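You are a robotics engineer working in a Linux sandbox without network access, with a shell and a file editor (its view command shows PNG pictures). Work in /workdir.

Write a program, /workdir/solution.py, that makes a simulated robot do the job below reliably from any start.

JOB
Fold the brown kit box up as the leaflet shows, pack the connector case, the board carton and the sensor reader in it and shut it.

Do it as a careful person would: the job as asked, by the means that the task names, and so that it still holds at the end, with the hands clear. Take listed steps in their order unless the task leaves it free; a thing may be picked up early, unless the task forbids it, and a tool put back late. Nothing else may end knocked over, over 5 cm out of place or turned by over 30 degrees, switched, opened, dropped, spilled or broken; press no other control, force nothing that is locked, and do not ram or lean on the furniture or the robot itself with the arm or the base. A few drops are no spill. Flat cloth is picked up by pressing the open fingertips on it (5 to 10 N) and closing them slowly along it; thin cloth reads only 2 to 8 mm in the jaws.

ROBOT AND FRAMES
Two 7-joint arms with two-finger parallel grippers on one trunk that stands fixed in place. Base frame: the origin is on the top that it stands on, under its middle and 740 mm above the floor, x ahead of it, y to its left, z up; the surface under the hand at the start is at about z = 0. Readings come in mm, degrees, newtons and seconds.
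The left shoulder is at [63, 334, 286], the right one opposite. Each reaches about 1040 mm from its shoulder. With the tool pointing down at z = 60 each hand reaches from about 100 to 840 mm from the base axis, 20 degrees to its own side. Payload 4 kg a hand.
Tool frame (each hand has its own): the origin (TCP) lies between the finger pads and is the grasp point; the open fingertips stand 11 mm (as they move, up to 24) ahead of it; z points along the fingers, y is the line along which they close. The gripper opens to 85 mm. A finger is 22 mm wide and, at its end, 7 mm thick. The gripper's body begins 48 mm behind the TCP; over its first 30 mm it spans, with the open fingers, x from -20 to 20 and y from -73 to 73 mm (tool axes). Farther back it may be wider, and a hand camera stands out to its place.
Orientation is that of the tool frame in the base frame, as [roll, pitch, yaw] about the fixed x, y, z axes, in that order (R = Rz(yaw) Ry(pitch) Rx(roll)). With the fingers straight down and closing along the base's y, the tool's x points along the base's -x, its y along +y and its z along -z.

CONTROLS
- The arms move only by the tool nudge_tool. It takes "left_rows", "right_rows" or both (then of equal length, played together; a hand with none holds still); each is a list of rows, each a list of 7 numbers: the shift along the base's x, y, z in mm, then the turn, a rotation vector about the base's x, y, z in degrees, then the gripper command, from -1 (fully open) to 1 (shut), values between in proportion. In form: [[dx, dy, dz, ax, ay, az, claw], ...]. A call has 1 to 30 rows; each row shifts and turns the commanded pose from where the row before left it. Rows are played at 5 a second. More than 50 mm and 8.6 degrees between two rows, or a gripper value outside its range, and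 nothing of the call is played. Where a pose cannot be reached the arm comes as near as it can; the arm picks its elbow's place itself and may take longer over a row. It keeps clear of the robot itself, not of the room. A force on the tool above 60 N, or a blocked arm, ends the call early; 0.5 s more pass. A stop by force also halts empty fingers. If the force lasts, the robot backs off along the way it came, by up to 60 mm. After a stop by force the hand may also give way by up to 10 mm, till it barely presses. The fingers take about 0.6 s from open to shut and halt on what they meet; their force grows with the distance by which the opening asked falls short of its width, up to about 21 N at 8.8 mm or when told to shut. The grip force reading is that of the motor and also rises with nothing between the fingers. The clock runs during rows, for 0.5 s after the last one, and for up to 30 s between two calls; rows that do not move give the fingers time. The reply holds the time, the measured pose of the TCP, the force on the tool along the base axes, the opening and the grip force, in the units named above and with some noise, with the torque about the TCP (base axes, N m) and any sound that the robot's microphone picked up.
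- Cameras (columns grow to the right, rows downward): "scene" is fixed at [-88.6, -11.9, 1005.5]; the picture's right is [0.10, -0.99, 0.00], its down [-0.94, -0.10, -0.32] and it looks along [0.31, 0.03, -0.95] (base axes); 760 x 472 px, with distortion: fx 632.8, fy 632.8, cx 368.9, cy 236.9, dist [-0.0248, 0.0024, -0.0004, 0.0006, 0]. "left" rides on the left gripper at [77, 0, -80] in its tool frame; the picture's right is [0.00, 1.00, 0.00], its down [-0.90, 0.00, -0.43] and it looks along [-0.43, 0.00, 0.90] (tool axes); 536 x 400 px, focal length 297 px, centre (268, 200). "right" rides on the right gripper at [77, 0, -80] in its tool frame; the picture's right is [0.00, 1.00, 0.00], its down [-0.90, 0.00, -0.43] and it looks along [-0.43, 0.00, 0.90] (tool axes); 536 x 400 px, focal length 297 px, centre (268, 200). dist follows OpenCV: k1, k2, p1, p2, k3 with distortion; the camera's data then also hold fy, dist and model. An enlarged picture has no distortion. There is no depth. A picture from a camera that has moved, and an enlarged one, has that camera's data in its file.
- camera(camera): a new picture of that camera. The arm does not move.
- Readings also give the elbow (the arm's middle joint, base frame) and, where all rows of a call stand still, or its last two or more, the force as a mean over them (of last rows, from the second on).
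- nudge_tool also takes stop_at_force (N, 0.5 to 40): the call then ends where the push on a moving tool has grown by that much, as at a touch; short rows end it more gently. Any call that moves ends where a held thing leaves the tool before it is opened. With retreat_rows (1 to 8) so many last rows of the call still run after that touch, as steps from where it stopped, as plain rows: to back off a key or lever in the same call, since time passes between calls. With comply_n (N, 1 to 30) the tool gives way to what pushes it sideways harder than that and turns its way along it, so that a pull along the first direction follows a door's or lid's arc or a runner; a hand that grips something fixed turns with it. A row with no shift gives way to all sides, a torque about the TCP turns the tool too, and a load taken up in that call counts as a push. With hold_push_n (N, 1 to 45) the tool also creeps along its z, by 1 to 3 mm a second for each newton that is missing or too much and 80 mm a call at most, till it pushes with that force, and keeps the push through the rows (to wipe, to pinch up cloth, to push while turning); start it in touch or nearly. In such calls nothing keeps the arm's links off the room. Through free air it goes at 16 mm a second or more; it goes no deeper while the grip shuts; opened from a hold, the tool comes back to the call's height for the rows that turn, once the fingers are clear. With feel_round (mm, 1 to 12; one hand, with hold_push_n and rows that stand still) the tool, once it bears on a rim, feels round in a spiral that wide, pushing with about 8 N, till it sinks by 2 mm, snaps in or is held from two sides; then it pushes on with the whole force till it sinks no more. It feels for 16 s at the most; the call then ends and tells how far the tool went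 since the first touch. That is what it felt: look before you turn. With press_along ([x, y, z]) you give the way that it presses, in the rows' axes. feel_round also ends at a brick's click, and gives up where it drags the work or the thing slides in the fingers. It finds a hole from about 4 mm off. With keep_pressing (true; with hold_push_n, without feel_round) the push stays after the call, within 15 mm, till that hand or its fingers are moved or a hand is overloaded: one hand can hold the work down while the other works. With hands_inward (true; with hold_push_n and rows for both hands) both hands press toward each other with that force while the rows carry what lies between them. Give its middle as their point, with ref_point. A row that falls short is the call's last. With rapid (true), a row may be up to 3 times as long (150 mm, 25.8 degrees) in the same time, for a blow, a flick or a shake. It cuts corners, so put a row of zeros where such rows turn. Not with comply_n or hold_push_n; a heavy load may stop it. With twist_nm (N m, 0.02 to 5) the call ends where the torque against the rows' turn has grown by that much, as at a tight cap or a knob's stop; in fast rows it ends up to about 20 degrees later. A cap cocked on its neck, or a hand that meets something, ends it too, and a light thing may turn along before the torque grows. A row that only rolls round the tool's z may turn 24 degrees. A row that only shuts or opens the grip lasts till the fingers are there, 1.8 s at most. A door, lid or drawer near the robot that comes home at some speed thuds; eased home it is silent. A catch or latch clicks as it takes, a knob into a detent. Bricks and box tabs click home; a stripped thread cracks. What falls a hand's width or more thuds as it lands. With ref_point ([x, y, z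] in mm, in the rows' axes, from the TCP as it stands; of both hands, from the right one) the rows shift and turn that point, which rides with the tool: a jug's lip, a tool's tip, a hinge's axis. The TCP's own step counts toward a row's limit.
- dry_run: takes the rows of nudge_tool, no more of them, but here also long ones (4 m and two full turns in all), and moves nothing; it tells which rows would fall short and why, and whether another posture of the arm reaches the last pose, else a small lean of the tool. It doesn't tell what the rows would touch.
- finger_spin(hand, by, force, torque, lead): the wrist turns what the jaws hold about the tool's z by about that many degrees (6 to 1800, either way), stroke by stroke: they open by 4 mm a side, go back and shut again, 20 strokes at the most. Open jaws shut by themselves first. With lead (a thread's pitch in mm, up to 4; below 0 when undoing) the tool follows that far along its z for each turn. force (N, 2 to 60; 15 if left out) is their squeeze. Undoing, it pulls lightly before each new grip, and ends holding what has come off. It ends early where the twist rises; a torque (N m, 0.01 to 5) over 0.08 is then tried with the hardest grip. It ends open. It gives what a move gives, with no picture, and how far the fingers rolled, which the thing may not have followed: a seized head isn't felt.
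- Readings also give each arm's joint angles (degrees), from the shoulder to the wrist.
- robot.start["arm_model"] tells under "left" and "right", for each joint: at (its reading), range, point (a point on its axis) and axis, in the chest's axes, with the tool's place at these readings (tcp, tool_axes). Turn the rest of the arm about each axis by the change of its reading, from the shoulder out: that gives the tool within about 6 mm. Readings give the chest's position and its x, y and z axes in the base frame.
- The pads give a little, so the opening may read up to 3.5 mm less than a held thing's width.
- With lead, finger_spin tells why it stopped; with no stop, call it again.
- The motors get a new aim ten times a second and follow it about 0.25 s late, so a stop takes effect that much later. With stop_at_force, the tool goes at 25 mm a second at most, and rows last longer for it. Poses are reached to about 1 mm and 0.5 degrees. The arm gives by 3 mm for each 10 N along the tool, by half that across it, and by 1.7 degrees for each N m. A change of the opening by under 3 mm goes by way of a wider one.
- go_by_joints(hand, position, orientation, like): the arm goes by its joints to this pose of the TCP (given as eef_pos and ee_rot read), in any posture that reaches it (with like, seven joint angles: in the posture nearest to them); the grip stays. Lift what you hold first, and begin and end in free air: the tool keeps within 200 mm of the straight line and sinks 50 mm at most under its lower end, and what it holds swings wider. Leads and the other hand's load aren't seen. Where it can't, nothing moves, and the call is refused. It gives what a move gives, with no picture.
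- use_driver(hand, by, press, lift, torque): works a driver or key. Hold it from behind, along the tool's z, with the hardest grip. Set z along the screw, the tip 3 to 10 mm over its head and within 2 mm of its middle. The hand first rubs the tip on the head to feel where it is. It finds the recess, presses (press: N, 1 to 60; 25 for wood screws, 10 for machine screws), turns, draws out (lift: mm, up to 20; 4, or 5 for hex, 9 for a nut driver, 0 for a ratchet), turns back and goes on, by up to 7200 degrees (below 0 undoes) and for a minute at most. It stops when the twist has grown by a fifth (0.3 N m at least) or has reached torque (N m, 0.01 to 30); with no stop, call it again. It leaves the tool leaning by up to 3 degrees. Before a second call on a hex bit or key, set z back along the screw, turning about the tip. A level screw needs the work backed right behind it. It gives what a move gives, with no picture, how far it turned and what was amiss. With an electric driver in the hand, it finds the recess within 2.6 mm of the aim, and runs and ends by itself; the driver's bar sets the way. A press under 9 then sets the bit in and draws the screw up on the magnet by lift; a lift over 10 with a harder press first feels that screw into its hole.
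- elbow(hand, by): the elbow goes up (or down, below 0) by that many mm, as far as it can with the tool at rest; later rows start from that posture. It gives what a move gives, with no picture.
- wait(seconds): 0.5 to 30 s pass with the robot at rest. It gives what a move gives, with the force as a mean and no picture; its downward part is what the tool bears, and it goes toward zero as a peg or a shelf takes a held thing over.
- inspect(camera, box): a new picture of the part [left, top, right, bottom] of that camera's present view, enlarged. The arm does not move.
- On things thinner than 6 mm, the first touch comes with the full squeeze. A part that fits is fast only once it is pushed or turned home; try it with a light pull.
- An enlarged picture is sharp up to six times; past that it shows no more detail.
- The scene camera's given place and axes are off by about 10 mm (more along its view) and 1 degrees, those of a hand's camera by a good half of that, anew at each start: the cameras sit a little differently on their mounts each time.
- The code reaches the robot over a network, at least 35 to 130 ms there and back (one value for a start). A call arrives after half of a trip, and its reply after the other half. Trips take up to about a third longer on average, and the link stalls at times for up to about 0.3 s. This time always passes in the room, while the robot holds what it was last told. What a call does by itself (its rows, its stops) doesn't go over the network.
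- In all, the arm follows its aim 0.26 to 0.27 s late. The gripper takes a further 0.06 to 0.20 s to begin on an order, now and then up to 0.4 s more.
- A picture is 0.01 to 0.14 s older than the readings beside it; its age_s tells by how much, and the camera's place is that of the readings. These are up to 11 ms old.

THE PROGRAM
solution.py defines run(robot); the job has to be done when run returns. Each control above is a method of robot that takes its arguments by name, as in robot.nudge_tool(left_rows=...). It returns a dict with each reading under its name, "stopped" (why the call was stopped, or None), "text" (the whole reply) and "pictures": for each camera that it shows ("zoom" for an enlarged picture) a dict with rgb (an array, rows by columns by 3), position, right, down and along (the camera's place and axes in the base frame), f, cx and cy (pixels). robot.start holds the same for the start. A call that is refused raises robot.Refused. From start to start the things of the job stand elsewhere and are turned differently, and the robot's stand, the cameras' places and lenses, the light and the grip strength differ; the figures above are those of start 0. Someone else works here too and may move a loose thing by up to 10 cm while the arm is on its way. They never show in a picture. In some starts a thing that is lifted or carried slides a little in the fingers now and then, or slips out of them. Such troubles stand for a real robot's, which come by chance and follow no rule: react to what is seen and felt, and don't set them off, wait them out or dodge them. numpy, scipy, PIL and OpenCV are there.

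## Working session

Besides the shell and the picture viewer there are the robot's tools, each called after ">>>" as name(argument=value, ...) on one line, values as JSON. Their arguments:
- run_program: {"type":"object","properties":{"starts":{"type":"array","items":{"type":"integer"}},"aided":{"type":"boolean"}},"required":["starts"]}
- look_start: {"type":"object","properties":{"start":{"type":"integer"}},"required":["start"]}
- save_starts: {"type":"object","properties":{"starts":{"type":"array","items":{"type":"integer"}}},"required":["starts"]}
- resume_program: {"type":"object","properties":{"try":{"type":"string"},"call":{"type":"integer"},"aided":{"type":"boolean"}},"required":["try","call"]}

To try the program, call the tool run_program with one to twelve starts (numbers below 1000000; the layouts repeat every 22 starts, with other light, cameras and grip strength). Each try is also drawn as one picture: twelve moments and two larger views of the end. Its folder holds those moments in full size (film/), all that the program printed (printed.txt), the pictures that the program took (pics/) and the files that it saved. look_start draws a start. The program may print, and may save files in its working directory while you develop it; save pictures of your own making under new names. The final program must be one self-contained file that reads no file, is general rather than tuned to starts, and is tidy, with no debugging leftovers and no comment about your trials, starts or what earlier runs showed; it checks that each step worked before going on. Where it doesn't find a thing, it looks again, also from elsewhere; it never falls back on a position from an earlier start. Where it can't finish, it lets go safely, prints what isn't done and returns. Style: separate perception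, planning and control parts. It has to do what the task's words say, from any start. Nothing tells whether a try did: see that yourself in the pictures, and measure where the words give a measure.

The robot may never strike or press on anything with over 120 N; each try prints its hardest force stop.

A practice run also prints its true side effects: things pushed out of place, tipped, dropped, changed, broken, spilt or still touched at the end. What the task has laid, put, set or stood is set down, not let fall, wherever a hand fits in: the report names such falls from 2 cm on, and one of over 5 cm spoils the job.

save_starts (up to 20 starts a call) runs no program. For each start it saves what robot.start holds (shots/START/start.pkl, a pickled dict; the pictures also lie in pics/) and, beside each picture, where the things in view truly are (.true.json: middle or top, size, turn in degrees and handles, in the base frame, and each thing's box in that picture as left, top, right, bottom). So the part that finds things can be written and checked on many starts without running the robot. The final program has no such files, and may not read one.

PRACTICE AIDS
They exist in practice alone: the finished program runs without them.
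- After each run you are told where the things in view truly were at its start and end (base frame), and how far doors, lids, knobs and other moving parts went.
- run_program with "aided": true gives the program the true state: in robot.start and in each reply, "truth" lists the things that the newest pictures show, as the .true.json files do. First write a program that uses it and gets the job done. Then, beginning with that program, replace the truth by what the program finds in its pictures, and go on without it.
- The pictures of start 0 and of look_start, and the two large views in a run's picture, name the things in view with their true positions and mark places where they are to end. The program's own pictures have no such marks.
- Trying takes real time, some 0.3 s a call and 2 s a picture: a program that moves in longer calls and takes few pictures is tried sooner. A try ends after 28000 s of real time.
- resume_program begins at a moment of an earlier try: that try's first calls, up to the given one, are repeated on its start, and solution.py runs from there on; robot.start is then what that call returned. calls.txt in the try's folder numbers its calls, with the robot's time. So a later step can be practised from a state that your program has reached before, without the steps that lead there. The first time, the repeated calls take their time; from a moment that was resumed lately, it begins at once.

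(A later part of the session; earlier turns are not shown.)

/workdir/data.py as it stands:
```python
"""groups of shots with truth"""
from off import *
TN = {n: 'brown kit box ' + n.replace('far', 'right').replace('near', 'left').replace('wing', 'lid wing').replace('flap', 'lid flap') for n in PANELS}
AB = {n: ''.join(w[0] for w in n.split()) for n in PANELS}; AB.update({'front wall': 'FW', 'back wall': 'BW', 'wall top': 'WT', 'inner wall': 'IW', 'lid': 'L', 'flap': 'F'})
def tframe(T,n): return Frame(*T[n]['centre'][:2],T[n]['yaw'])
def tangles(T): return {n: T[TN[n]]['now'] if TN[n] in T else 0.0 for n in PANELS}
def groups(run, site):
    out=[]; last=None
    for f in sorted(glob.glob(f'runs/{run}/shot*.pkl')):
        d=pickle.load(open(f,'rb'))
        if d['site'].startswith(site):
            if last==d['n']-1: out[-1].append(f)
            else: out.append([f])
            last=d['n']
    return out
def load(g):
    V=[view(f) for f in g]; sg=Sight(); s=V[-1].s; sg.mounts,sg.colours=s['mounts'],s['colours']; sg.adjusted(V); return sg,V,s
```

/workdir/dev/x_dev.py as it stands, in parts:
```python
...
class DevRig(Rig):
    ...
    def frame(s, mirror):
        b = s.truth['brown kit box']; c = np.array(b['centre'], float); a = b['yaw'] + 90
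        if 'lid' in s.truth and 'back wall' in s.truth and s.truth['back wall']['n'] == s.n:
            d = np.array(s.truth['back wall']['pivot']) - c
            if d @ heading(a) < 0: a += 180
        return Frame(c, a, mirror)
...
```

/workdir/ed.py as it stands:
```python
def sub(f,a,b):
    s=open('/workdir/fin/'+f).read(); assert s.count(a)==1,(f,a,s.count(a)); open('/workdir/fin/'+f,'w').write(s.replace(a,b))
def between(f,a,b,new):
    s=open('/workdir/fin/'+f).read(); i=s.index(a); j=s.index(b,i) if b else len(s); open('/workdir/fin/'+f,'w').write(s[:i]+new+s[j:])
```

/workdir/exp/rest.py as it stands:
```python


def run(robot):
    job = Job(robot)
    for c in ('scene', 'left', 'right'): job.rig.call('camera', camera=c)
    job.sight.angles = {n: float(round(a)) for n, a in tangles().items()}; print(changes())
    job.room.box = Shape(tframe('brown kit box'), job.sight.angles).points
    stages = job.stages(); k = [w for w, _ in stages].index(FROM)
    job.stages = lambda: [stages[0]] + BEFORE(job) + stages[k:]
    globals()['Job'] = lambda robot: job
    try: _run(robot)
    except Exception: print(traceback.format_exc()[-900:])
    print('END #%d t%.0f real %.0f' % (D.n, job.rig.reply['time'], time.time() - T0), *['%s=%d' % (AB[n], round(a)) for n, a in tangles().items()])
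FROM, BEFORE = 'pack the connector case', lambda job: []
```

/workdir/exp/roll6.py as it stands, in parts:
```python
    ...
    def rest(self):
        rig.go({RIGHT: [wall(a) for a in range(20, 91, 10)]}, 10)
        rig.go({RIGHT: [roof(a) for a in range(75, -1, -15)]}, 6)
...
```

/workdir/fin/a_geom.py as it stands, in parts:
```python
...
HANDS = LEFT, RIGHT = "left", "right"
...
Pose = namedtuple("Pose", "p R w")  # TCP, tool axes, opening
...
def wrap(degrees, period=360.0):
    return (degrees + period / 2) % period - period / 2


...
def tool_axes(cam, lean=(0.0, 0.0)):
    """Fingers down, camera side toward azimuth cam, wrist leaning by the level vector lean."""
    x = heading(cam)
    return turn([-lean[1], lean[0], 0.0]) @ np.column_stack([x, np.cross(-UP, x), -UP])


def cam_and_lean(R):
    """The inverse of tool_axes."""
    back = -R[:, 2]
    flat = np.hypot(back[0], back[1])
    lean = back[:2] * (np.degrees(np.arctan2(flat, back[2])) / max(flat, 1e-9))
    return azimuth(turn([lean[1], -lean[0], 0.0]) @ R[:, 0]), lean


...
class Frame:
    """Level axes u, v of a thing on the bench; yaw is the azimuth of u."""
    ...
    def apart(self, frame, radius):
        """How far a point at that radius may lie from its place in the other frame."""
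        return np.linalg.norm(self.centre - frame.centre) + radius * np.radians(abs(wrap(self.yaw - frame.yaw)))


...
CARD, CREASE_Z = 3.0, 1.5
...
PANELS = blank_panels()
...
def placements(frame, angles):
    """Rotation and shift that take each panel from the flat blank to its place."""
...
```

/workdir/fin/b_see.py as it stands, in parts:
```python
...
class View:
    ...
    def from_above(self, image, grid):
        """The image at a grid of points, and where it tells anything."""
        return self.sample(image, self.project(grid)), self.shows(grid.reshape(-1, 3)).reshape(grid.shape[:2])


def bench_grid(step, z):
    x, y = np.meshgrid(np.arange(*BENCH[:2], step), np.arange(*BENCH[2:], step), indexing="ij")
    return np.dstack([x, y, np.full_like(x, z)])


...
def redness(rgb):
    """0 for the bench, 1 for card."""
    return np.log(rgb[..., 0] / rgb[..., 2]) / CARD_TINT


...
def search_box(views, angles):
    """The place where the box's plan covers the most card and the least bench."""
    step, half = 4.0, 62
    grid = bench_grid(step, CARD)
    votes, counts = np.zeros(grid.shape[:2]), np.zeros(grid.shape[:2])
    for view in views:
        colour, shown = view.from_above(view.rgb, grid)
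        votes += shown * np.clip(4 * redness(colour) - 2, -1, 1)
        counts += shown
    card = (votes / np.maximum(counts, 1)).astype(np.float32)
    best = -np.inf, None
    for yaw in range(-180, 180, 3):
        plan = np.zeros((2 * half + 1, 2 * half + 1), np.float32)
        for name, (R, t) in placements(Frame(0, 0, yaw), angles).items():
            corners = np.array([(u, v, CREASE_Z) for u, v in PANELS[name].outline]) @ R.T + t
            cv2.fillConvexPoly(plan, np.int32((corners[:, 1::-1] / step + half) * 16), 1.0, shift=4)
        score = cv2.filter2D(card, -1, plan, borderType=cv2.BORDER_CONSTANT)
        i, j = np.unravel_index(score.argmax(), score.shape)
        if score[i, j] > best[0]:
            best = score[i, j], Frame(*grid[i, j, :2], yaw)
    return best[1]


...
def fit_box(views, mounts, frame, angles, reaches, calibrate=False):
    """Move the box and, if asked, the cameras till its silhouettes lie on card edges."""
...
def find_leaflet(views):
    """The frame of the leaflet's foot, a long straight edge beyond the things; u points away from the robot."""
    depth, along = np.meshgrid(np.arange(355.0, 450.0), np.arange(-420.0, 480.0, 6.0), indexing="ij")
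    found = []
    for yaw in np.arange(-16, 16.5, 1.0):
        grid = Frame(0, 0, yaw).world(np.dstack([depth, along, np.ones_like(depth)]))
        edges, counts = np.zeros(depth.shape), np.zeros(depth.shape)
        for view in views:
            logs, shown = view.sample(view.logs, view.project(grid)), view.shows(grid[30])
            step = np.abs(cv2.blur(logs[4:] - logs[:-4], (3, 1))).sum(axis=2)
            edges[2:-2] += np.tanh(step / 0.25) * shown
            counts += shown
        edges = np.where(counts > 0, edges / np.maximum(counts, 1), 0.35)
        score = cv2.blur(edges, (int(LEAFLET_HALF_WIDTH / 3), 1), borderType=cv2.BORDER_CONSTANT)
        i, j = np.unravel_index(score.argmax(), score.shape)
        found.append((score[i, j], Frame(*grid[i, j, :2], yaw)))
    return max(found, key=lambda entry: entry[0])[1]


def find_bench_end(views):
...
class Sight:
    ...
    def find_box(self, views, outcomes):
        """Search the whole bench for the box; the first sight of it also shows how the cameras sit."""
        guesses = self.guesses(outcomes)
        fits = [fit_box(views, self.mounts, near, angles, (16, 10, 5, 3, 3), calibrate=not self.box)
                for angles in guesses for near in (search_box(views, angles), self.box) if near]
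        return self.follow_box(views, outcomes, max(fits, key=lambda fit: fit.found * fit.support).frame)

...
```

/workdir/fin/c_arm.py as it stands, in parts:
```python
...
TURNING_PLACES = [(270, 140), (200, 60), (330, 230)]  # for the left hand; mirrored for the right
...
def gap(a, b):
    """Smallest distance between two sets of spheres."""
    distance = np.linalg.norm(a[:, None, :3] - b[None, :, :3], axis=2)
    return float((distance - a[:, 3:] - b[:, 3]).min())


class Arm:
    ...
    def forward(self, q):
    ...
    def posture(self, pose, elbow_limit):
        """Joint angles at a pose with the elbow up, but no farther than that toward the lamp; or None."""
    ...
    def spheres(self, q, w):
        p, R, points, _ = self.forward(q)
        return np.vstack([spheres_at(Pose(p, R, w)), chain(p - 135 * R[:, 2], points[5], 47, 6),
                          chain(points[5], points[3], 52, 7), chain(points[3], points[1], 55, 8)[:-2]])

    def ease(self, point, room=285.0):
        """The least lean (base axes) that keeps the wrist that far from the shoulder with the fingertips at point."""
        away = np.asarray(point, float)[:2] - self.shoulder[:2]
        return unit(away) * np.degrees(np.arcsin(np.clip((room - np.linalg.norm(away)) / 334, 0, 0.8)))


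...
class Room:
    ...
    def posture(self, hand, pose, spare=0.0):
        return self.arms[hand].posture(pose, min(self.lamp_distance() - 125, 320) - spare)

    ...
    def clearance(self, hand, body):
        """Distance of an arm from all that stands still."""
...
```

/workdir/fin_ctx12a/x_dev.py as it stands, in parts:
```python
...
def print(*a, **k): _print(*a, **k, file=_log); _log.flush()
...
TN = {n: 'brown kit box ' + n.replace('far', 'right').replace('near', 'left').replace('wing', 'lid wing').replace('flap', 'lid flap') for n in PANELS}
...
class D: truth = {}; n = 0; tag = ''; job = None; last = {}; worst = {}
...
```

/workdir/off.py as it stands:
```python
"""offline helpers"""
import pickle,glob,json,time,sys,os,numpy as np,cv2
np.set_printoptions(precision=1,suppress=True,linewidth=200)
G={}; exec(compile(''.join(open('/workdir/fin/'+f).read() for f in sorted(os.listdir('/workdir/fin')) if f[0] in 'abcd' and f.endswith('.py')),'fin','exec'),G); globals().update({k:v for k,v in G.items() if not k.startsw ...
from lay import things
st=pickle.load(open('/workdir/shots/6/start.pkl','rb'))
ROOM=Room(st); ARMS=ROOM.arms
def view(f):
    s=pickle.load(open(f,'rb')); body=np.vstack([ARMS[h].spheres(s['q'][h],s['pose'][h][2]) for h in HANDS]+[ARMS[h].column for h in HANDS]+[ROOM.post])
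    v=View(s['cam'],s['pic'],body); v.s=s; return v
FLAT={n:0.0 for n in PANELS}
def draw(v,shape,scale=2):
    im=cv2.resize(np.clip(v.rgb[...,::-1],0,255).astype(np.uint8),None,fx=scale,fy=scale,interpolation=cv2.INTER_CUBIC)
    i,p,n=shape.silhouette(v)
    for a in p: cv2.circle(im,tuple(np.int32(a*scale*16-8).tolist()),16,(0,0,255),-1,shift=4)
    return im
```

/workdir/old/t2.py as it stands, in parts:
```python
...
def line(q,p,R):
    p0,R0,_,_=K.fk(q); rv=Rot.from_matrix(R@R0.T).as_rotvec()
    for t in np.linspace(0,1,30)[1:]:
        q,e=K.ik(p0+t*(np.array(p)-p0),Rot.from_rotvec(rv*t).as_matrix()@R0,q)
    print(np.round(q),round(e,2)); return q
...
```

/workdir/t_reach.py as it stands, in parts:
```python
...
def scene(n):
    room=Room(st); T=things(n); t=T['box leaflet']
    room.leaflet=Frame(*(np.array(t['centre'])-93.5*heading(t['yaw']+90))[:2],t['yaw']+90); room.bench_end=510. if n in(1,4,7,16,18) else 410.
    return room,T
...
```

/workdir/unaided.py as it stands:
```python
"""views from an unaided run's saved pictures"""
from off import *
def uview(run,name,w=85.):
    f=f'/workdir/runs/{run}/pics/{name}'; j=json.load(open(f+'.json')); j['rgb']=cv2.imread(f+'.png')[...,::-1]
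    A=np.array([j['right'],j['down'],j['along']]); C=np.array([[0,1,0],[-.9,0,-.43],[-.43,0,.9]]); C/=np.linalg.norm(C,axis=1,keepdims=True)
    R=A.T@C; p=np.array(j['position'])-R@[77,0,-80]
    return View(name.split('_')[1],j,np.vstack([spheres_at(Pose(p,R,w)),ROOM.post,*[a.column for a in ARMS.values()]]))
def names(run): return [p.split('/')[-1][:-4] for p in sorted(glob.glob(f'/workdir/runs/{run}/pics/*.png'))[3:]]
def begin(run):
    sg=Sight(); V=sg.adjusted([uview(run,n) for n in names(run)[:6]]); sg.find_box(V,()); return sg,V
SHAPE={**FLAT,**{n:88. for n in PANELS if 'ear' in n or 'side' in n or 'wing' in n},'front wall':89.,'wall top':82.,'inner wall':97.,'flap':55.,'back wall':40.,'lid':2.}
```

View /workdir/v/a.png

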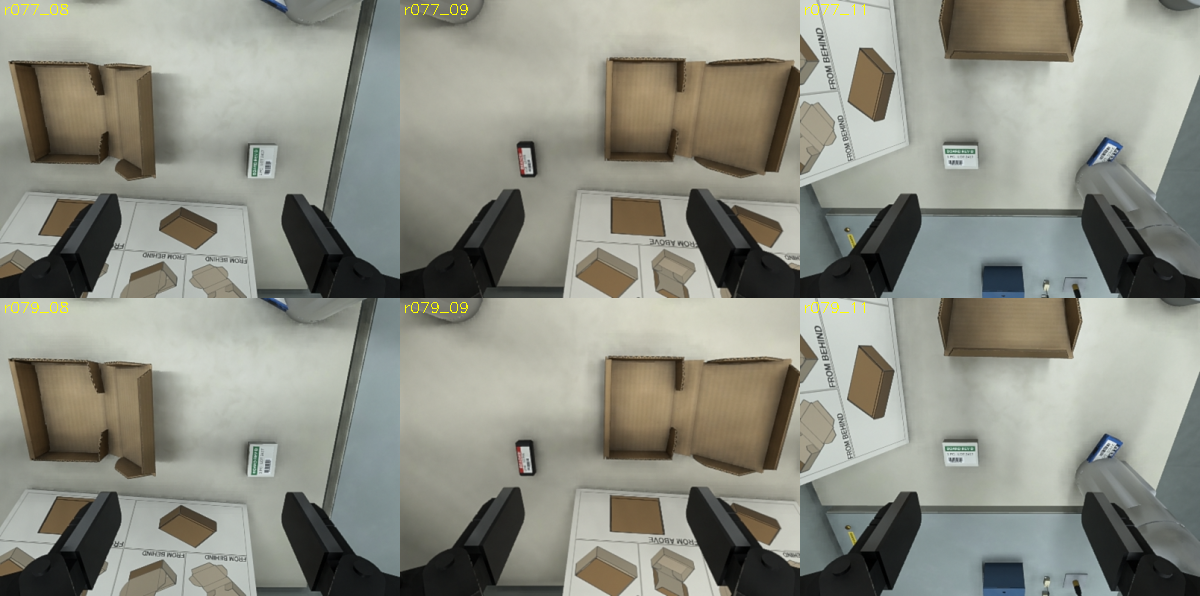

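```bash
cd /workdir && cat > t_search.py <<'E'
from data import *
import itertools
def peaks(views,angles):
    step, half = 4.0, 62
    grid = bench_grid(step, CARD)
    votes, counts = np.zeros(grid.shape[:2]), np.zeros(grid.shape[:2])
    for view in views:
        colour, shown = view.from_above(view.rgb, grid)
        votes += shown * np.clip(4 * redness(colour) - 2, -1, 1); counts += shown
    card = (votes / np.maximum(counts, 1)).astype(np.float32); out=[]
    for yaw in range(-180, 180, 3):
        plan = np.zeros((2 * half + 1, 2 * half + 1), np.float32)
        for name, (R, t) in placements(Frame(0, 0, yaw), angles).items():
            corners = np.array([(u, v, CREASE_Z) for u, v in PANELS[name].outline]) @ R.T + t
            cv2.fillConvexPoly(plan, np.int32((corners[:, 1::-1] / step + half) * 16), 1.0, shift=4)
        score = cv2.filter2D(card, -1, plan, borderType=cv2.BORDER_CONSTANT)
        i, j = np.unravel_index(score.argmax(), score.shape); out.append((score[i, j], Frame(*grid[i, j, :2], yaw)))
    return out
seen=set()
for run in ['077_start119']+[r[5:] for r in sorted(glob.glob('runs/0[57][3-8]_start*'))]:
    fs=sorted(glob.glob(f'runs/{run}/shot*.pkl')); S=[]
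    for f in fs:
        d=pickle.load(open(f,'rb'))
        if d['site'].startswith('survey') and d.get('colours') and len(d['colours'])==2 and d.get('box'): S.append(f)
    for k in range(0,len(S)-5,6):
        sg,V,s=load(S[k:k+6]); T=s['truth']; A=tangles(T); key=(run,round(A['far side']/30),round(A['front wall']/30),round(A['back wall']/30))
        if A['far side']<20 or key in seen: continue
        seen.add(key); t=tframe(T,'brown kit box'); P=peaks(V,A); b=max(P,key=lambda p:p[0]); o=max((p for p in P if abs(wrap(p[1].yaw-b[1].yaw))>90),key=lambda p:p[0]); line=[]
        for sc,f in (b,o):
            fit=fit_box(V,sg.mounts,f,A,(16,10,5,3,3)); line.append('[%d d%.0f y%.0f -> d%.0f s%.2f]'%(sc,np.linalg.norm(f.centre-t.centre),wrap(f.yaw-t.yaw),fit.frame.apart(t,100),fit.support))
        print(key,*line)
E
python3 t_search.py
```

```text
('077_start119', 3, 3, 1) [1949 d4 y-2 -> d1 s0.99] [1930 d93 y178 -> d415 s0.18]
('058_start17', 3, 3, 1) [1581 d6 y3 -> d1 s0.98] [1552 d96 y-177 -> d413 s0.21]
('058_start3', 3, 3, 1) [1178 d2 y-1 -> d2 s1.00] [1137 d102 y179 -> d413 s0.31]
('073_start1', 3, 3, 1) [1979 d4 y3 -> d1 s0.99] [1961 d98 y-177 -> d417 s0.26]
('073_start11', 3, 3, 1) [1607 d6 y3 -> d1 s0.98] [1594 d94 y-177 -> d415 s0.21]
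('073_start20', 3, 0, 0) [3690 d1 y-1 -> d2 s0.95] [3290 d89 y179 -> d404 s0.24]
('073_start20', 3, 3, 1) [1647 d4 y4 -> d1 s0.99] [1629 d102 y-176 -> d419 s0.21]
```

```bash
cd /workdir && python3 - <<'E'
from ed import *
sub('b_see.py','''    """The place where the box's plan covers the most card and the least bench."""''','''    """The place where the box's plan covers the most card and the least bench, and the best one that faces away."""''')
sub('b_see.py','''    best = -np.inf, None
    for yaw in range(-180, 180, 3):''','''    found = []
    for yaw in range(-180, 180, 3):''')
sub('b_see.py','''        if score[i, j] > best[0]:
            best = score[i, j], Frame(*grid[i, j, :2], yaw)
    return best[1]
''','''        found.append((score[i, j], Frame(*grid[i, j, :2], yaw)))
    best, *rest = (frame for _, frame in sorted(found, key=lambda entry: -entry[0]))
    return [best, next(frame for frame in rest if abs(wrap(frame.yaw - best.yaw)) > 90)]
''')
sub('b_see.py','''        guesses = self.guesses(outcomes)
        fits = [fit_box(views, self.mounts, near, angles, (16, 10, 5, 3, 3), calibrate=not self.box)
                for angles in guesses for near in (search_box(views, angles), self.box) if near]
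''','''        fits = []
        for angles in self.guesses(outcomes):
            places = search_box(views, angles)
            fits += [fit_box(views, self.mounts, near, angles, (16, 10, 5, 3, 3), calibrate=not self.box)
                     for near in (places + [self.box] if self.box else places[:1])]
''')
s=open('exp/rest.py').read()
s=s.replace("def run(robot):","_sb = search_box\ndef search_box(v, a): return _sb(v, a) if D.job.sight.box else [tframe('brown kit box')]\ndef run(robot):"); open('exp/rest.py','w').write(s)
E
./mkfin.sh x_dev.py y_log.py ../exp/rest.py
```

```text
(no output)
```

>>> resume_program(try="075_start119", call=402, aided=true)

```text
start 119: the program ran to its end; ended at 1002 s after 47 calls; force stops 0; side effects: none; picture: runs/080_start119/film.png
truly, at the start (base frame, mm): brown kit box middle [147.0, 15.0, 2.0], turned -106.0 degrees; connector case middle [65.0, 210.0, 9.0], turned -24.0 degrees; brown kit box inside top [149.0, 14.0, 3.0], turned -106.0 degrees; board carton middle [283.0, 220.0, 9.0], turned 156.0 degrees; sensor reader middle [23.0, -122.0, 9.0], turned 32.0 degrees; box leaflet middle [498.0, 42.0, 133.0], turned -94.0 degrees; brown kit box lid flap middle [352.0, -46.0, 2.0], turned to 0.0 degrees (shut 90.0, open 0.0); brown kit box left lid wing middle [315.0, 55.0, 2.0], turned to 0.0 degrees (shut 90.0, open 0.0); brown kit box lid middle [289.0, -27.0, 2.0], turned to -0.0 degrees (shut 90.0, open 0.0); brown kit box left back ear middle [247.0, 85.0, 2.0], turned to 0.0 degrees (shut 90.0, open 0.0); brown kit box right lid wing middle [267.0, -110.0, 2.0], turned to 0.0 degrees (shut 90.0, open 0.0); brown kit box back wall middle [221.0, -7.0, 2.0], turned to -0.0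 degrees (shut 90.0, open 0.0); brown kit box right back ear middle [193.0, -98.0, 2.0], turned to 0.0 degrees (shut 90.0, open 0.0); brown kit box left side middle [175.0, 107.0, 2.0], turned to 0.0 degrees (shut 90.0, open 0.0); brown kit box right side middle [120.0, -77.0, 2.0], turned to 0.0 degrees (shut 90.0, open 0.0)
truly, at the end (base frame, mm): brown kit box middle [239.0, -49.0, 2.0], turned -1.0 degrees; connector case middle [66.0, 280.0, 9.0], turned -25.0 degrees; brown kit box inside top [239.0, -47.0, 3.0], turned -1.0 degrees; board carton middle [324.0, 278.0, 9.0], turned 90.0 degrees; sensor reader middle [325.0, -247.0, 9.0], turned 90.0 degrees; brown kit box lid flap middle [242.0, 104.0, 115.0], turned to 58.1 degrees (shut 90.0, open 0.0); brown kit box left lid wing middle [169.0, 67.0, 74.0], turned to 87.5 degrees (shut 90.0, open 0.0); brown kit box lid middle [241.0, 74.0, 63.0], turned to 11.1 degrees (shut 90.0, open 0.0); brown kit box right lid wing middle [314.0, 64.0, 74.0], turned to 87.4 degrees (shut 90.0, open 0.0); brown kit box wall top middle [238.0, -103.0, 41.0], turned to 82.1 degrees (shut 90.0, open 0.0); brown kit box left back ear middle [185.0, 8.0, 22.0], turned to 82.4 degrees (shut 90.0, open 0.0); brown kit box back wall middle [240.0, 23.0, 13.0], turned to 36.3 degrees (shut 90.0, open 0.0); brown kit box front wall middle [238.0, -106.0, 21.0], turned to 89.3 degrees (shut 90.0, open 0.0); brown kit box inner wall middle [238.0, -99.0, 22.0], turned to 96.8 degrees (shut 90.0, open 0.0); brown kit box right back ear middle [295.0, 6.0, 21.0], turned to 83.0 degrees (shut 90.0, open 0.0); brown kit box right front ear middle [290.0, -104.0, 21.0], turned to 89.5 degrees (shut 90.0, open 0.0)
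truly, parts that move: brown kit box lid flap turns from 90 (shut) to 0 (open) degrees: 0 at the start, 0 to 58.1 on the way, 58.1 at the end; brown kit box left lid wing turns from 90 (shut) to 0 (open) degrees: 0 at the start, 0 to 87.5 on the way, 87.5 at the end; brown kit box lid turns from 90 (shut) to 0 (open) degrees: -0 at the start, -0 to 11.1 on the way, 11.1 at the end; brown kit box left back ear turns from 90 (shut) to 0 (open) degrees: 0 at the start, 0 to 82.4 on the way, 82.4 at the end; brown kit box right lid wing turns from 90 (shut) to 0 (open) degrees: 0 at the start, 0 to 87.4 on the way, 87.4 at the end; brown kit box back wall turns from 90 (shut) to 0 (open) degrees: -0 at the start, -0 to 36.3 on the way, 36.3 at the end; brown kit box right back ear turns from 90 (shut) to 0 (open) degrees: 0 at the start, 0 to 83 on the way, 83 at the end; brown kit box left side turns from 90 (shut) to 0 (open) degrees: 0 at the start, 0 to 88.2 on the way, 88.2 at the end
```

```bash
cd /workdir; sed 's/^ *//' runs/080_start119/log.txt | cut -c1-190 | awk '/^>|failed|Stopped|END|!|see (low|conn|LOST|moved)|^move|carry:|move_item:.*=|shut:.*=/' | head -90
```

```text
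see LOST None n541 s0.53
see LOST None n895 s0.50
see LOST None n1354 s0.52
Stopped: not found: box. Not done: find the things; pack the connector case; pack the board carton; pack the sensor reader; shut the lid and tuck its flap in.
END #47 t1002 real 115 b=0 FW=89 WT=82 IW=97 BW=36 L=11 F=58 fs=89 fw=87 fbe=83 ffe=90 ns=88 nw=88 nbe=82 nfe=90
```

```bash
cd /workdir && head -1 runs/080_start119/log.txt; python3 - <<'E'
s=open('exp/rest.py').read()
s=s.replace("{n: float(round(a)) for n, a in tangles().items()}","{n: float(round(a)) if TN[n] in D.truth else {'base': 0., 'wall top': 82., 'inner wall': 97., 'flap': 55., 'back wall': 40., 'lid': 2.}.get(n, 88.) for n, a in tangles().items()}"); open('exp/rest.py','w').write(s)
E
./mkfin.sh x_dev.py y_log.py ../exp/rest.py
```

```text
FW=89 WT=82 IW=97 BW=36 L=11 F=58 fw=87 ffe=90 nw=88 nbe=82 nfe=90 box=(239 -49 2 y-1) conn=(66 280 9 y-25) boar=(324 278 9 y90) sens=(325 -247 9 y90)
```

>>> resume_program(try="075_start119", call=402, aided=true)

```text
start 119: the program ran to its end; ended at 1298 s after 99 calls; force stops 0; side effects: none; picture: runs/081_start119/film.png
truly, at the start (base frame, mm): brown kit box middle [147.0, 15.0, 2.0], turned -106.0 degrees; connector case middle [65.0, 210.0, 9.0], turned -24.0 degrees; brown kit box inside top [149.0, 14.0, 3.0], turned -106.0 degrees; board carton middle [283.0, 220.0, 9.0], turned 156.0 degrees; sensor reader middle [23.0, -122.0, 9.0], turned 32.0 degrees; box leaflet middle [498.0, 42.0, 133.0], turned -94.0 degrees; brown kit box lid flap middle [352.0, -46.0, 2.0], turned to 0.0 degrees (shut 90.0, open 0.0); brown kit box left lid wing middle [315.0, 55.0, 2.0], turned to 0.0 degrees (shut 90.0, open 0.0); brown kit box lid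 middle [289.0, -27.0, 2.0], turned to -0.0 degrees (shut 90.0, open 0.0); brown kit box left back ear middle [247.0, 85.0, 2.0], turned to 0.0 degrees (shut 90.0, open 0.0); brown kit box right lid wing middle [267.0, -110.0, 2.0], turned to 0.0 degrees (shut 90.0, open 0.0); brown kit box back wall middle [221.0, -7.0, 2.0], turned to -0.0 degrees (shut 90.0, open 0.0); brown kit box right back ear middle [193.0, -98.0, 2.0], turned to 0.0 degrees (shut 90.0, open 0.0); brown kit box left side middle [175.0, 107.0, 2.0], turned to 0.0 degrees (shut 90.0, open 0.0); brown kit box right side middle [120.0, -77.0, 2.0], turned to 0.0 degrees (shut 90.0, open 0.0)
truly, at the end (base frame, mm): brown kit box middle [239.0, -49.0, 2.0], turned -1.0 degrees; connector case middle [11.0, 226.0, 9.0], turned -38.0 degrees; brown kit box inside top [239.0, -47.0, 3.0], turned -1.0 degrees; board carton middle [324.0, 278.0, 9.0], turned 90.0 degrees; sensor reader middle [325.0, -247.0, 9.0], turned 90.0 degrees; brown kit box wall top middle [238.0, -103.0, 41.0], turned to 82.1 degrees (shut 90.0, open 0.0); brown kit box front wall middle [238.0, -106.0, 21.0], turned to 89.3 degrees (shut 90.0, open 0.0); brown kit box inner wall middle [238.0, -99.0, 22.0], turned to 96.8 degrees (shut 90.0, open 0.0); brown kit box left lid wing middle [169.0, 67.0, 74.0], turned to 87.5 degrees (shut 90.0, open 0.0); brown kit box right side middle [316.0, -51.0, 21.0], turned to 88.7 degrees (shut 90.0, open 0.0); brown kit box left side middle [162.0, -47.0, 21.0], turned to 88.2 degrees (shut 90.0, open 0.0); brown kit box lid flap middle [242.0, 104.0, 115.0], turned to 58.1 degrees (shut 90.0, open 0.0); brown kit box lid middle [241.0, 74.0, 63.0], turned to 11.1 degrees (shut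 90.0, open 0.0); brown kit box right back ear middle [295.0, 6.0, 21.0], turned to 83.0 degrees (shut 90.0, open 0.0); brown kit box left back ear middle [185.0, 8.0, 22.0], turned to 82.4 degrees (shut 90.0, open 0.0); brown kit box back wall middle [240.0, 23.0, 13.0], turned to 36.3 degrees (shut 90.0, open 0.0)
truly, parts that move: brown kit box lid flap turns from 90 (shut) to 0 (open) degrees: 0 at the start, 0 to 58.1 on the way, 58.1 at the end; brown kit box left lid wing turns from 90 (shut) to 0 (open) degrees: 0 at the start, 0 to 87.5 on the way, 87.5 at the end; brown kit box lid turns from 90 (shut) to 0 (open) degrees: -0 at the start, -0 to 11.1 on the way, 11.1 at the end; brown kit box left back ear turns from 90 (shut) to 0 (open) degrees: 0 at the start, 0 to 82.4 on the way, 82.4 at the end; brown kit box right lid wing turns from 90 (shut) to 0 (open) degrees: 0 at the start, 0 to 87.4 on the way, 87.4 at the end; brown kit box back wall turns from 90 (shut) to 0 (open) degrees: -0 at the start, -0 to 36.3 on the way, 36.3 at the end; brown kit box right back ear turns from 90 (shut) to 0 (open) degrees: 0 at the start, 0 to 83 on the way, 83 at the end; brown kit box left side turns from 90 (shut) to 0 (open) degrees: 0 at the start, 0 to 88.2 on the way, 88.2 at the end
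```

```bash
cd /workdir; sed 's/^ *//' runs/081_start119/log.txt | cut -c1-190 | awk '/^>|failed|Stopped|END|!|see (low|conn|LOST|moved)|^move|carry:|move_item:.*=|shut:.*=/' | head -90
```

```text
see conn 0.7/-1.0 0.58
A motion failed: go_by_joints was refused: it found no way there; nothing moved
A motion failed: go_by_joints was refused: it found no way there; nothing moved
A motion failed: go_by_joints was refused: it found no way there; nothing moved
> pick_and_place connector case #25 t1051 real 295
see low conn 1.9/-1.0 0.60
move right 90 -27 -33.25 -14.32394487827058 32.0 15 z18 n4 67 278 > 104 210
#29 t1058 move_item:1664 r F0 0 0 w20 z9.0 conn=(66 283 9 y-32)
A motion failed: the item is not in the fingers
see conn 1.2/-2.0 0.58
> pick_and_place connector case #55 t1170 real 433
see low conn 0.6/0.0 0.61
move right -90 20 33.25 14.32394487827058 32.0 15 z18 n4 66 282 > 104 213
#59 t1177 move_item:1664 r F0 -1 4 w20 z11.6 conn=(64 286 9 y-36)
A motion failed: the item is not in the fingers
see conn 1.1/-2.0 0.57
> pick_and_place connector case #84 t1276 real 574
see low conn 2.1/0.0 0.54
move left -90 36 33.25 0.0 32.0 0 z18 n4 66 287 > 11 226
! pick_and_place connector case move_item:1663 -2 l-post 30 22 | 3 lj4
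! pick_and_place connector case move_item:1664 -2 l-post 30 22 | 3 lj4
#89 t1285 carry:1658 l F1 -1 0 w32 z23.2 conn=(10 223 24 y-38 t3)
#90 t1287 move_item:1669 l F0 -1 1 w32 z5.3 conn=(11 226 9 y-38) stopped in row 5 (left hand): the force on the tool changed by as much as was asked
see conn 1.4/0.0 0.68 0.67
A motion failed: no free way for the hands
see conn 0.7/0.0 0.71 0.72
A motion failed: no free way for the hands
A motion failed: no free way for the hands
A motion failed: no free way for the hands
A motion failed: no free way for the hands
A motion failed: no free way for the hands
A motion failed: no free way for the hands
A motion failed: no free way for the hands
A motion failed: no free way for the hands
A motion failed: no free way for the hands
A motion failed: no free way for the hands
A motion failed: no free way for the hands
A motion failed: no free way for the hands
A motion failed: no free way for the hands
A motion failed: no free way for the hands
A motion failed: no free way for the hands
A motion failed: no free way for the hands
Stopped: the connector case is out of reach. Not done: pack the connector case; pack the board carton; pack the sensor reader; shut the lid and tuck its flap in.
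END #96 t1296 real 913 b=0 FW=89 WT=82 IW=97 BW=36 L=11 F=58 fs=89 fw=87 fbe=83 ffe=90 ns=88 nw=88 nbe=82 nfe=90
```

```bash
cd /workdir && sed 's/^ *//' runs/081_start119/log.txt | cut -c1-150 | grep -A22 "^#90" | grep -v "see\|A motion" ; cat > t_trap.py <<'E'
from t_reach import *
F=sorted(glob.glob('runs/081_start119/shot*.pkl')); room,T=scene(9)
for f in F[-3:]:
    d=pickle.load(open(f,'rb')); q=d['q']; B={h:room.arms[h].spheres(q[h],45) for h in HANDS}
    print(d['n'],q['left'],d['pose']['left'][0],cam_and_lean(d['pose']['left'][1]),'clear',round(room.clearance(LEFT,B[LEFT]),1),'post',round(gap(B[LEFT],room.post),1),room.arms[LEFT].forward(q[LEFT])[2][[3,5]].round())
E
python3 t_trap.py
```

```text
#90 t1287 move_item:1669 l F0 -1 1 w32 z5.3 conn=(11 226 9 y-38) stopped in row 5 (left hand): the force on the tool changed by as much as was asked
#91 t1289 move_item:1677 l F1 -2 1 w37 z5.9 
#92 t1290 move_item:1678 l F0 0 0 w37 z65.8 
#94 t1296 attempt:1741 l F0 -1 1 w37 z146.3 r F-1 0 -1 w85 z173.7 
93 [120.5  34.2  -4.6 126.1   5.4  55.8  -1.7] [-18.9 189.6  88. ] (-127.89718675129154, array([-22.3, -28.2])) clear 25.0 post 25.0 [[ -55.  124.  634.]
 [-131.   47.  339.]]
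95 [175.4  69.6 104.3 124.  -30.   96.1  81.1] [-17.8 188.4 168.5] (-128.03220278400335, array([-22.1, -28.1])) clear 31.2 post 31.2 [[-334.  285.  427.]
 [-129.   46.  420.]]
96 [175.4  69.6 104.3 124.  -30.   96.1  81.1] [-17.8 188.4 168.5] (-128.03220278400335, array([-22.1, -28.1])) clear 31.2 post 31.2 [[-334.  285.  427.]
 [-129.   46.  420.]]
```

```bash
cd /workdir && cat >> t_trap.py <<'E'
arm=room.arms[LEFT]; p=Pose(*d['pose']['left'])
for name,qa in (('now',q[LEFT]),('nominal',room.posture(LEFT,p))):
  for x,y in TURNING_PLACES+[(120,200)]:
    for cam in (-128,-60):
        place=np.array([x,y,181.]); via=Pose(place,tool_axes(cam,arm.ease(place)),40); qb=room.posture(LEFT,via)
        if qb is None: continue
        B=[arm.spheres(a,40) for a in np.linspace(qa,qb,30)]
        print(name,x,y,cam,qb.round(),'post',round(min(gap(b,room.post) for b in B)),'all',round(min(room.clearance(LEFT,b) for b in B)),'low',round(min((b[:,2]-b[:,3]).min() for b in B)))
E
python3 t_trap.py | tail -16
```

```text
now 270 140 -128 [ 42.   7.   0. 126.  -0.  47.  86.] post -68 all -68 low 100
now 270 140 -60 [ 42.   7.   0. 126.  -0.  47.  18.] post -68 all -68 low 107
now 200 60 -128 [ 63.  10.   0. 122.  -0.  48.  66.] post -64 all -64 low 99
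now 200 60 -60 [ 63.  10.   0. 122.  -0.  48.  -2.] post -64 all -64 low 107
now 330 230 -128 [ 20.   8.   0. 125.  -0.  47. 108.] post -68 all -68 low 99
now 330 230 -60 [ 20.   8.   0. 125.  -0.  47.  40.] post -68 all -68 low 104
now 120 200 -128 [ 66.   9.   0. 130.   0.  65.  62.] post -67 all -67 low 138
now 120 200 -60 [ 66.   9.   0. 130.   0.  65.  -6.] post -67 all -67 low 141
nominal 270 140 -128 [ 42.   7.   0. 126.  -0.  47.  86.] post -62 all -62 low 136
nominal 270 140 -60 [ 42.   7.   0. 126.  -0.  47.  18.] post -62 all -62 low 139
nominal 200 60 -128 [ 63.  10.   0. 122.  -0.  48.  66.] post -65 all -65 low 135
nominal 200 60 -60 [ 63.  10.   0. 122.  -0.  48.  -2.] post -65 all -65 low 139
nominal 330 230 -128 [ 20.   8.   0. 125.  -0.  47. 108.] post -64 all -64 low 134
nominal 330 230 -60 [ 20.   8.   0. 125.  -0.  47.  40.] post -64 all -64 low 138
nominal 120 200 -128 [ 66.   9.   0. 130.   0.  65.  62.] post -54 all -54 low 148
nominal 120 200 -60 [ 66.   9.   0. 130.   0.  65.  -6.] post -54 all -54 low 148
```

```bash
cd /workdir && ls && wc -l fin/*.py && cat mkfin.sh
```

```text
cal052.pkl
chk.py
data.py
dev
dev_bak_051
dry.sh
ed.py
ex.sh
exp
exr.sh
fake.py
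fin
fin_ctx11
fin_ctx12a
fin_ctx8
geo0.py
last.sh
lay.py
meanblank.npy
mk.sh
mkexp.sh
mkfin.sh
mont.py
off.py
old
pics
roll.py
runs
s_ear.py
s_ear2.py
s_lid.py
search.py
sec.sh
shots
solution.py
start0
sum.sh
t1.py
t2.py
t3.py
t4.py
t5.py
t5b.py
t6.py
t7.py
t8.py
t9.py
t_alias.py
t_alias2.py
t_cache.py
t_carry.py
t_cross.py
t_draw.py
t_item.py
t_items3.py
t_leaf.py
t_look.py
t_moved.py
t_moved2.py
t_reach.py
t_scan.py
t_scan2.py
t_search.py
t_tab.py
t_tpl.py
t_trap.py
t_try.py
unaided.py
v
vis.py
   177 fin/a_geom.py
   503 fin/b_see.py
   240 fin/c_arm.py
   235 fin/d_plan.py
   155 fin/e_rig.py
   368 fin/f_skills.py
   245 fin/g_job.py
    83 fin/x_dev.py
    10 fin/y_aided.py
    21 fin/y_log.py
  2037 total
#!/bin/bash
# mkfin.sh [extra pieces]: OUT=file overrides solution.py
cd /workdir/fin; O=${OUT:-/workdir/solution.py}; cat [a-g]_*.py "$@" > $O; python3 -c "import ast;ast.parse(open('$O').read())"
```

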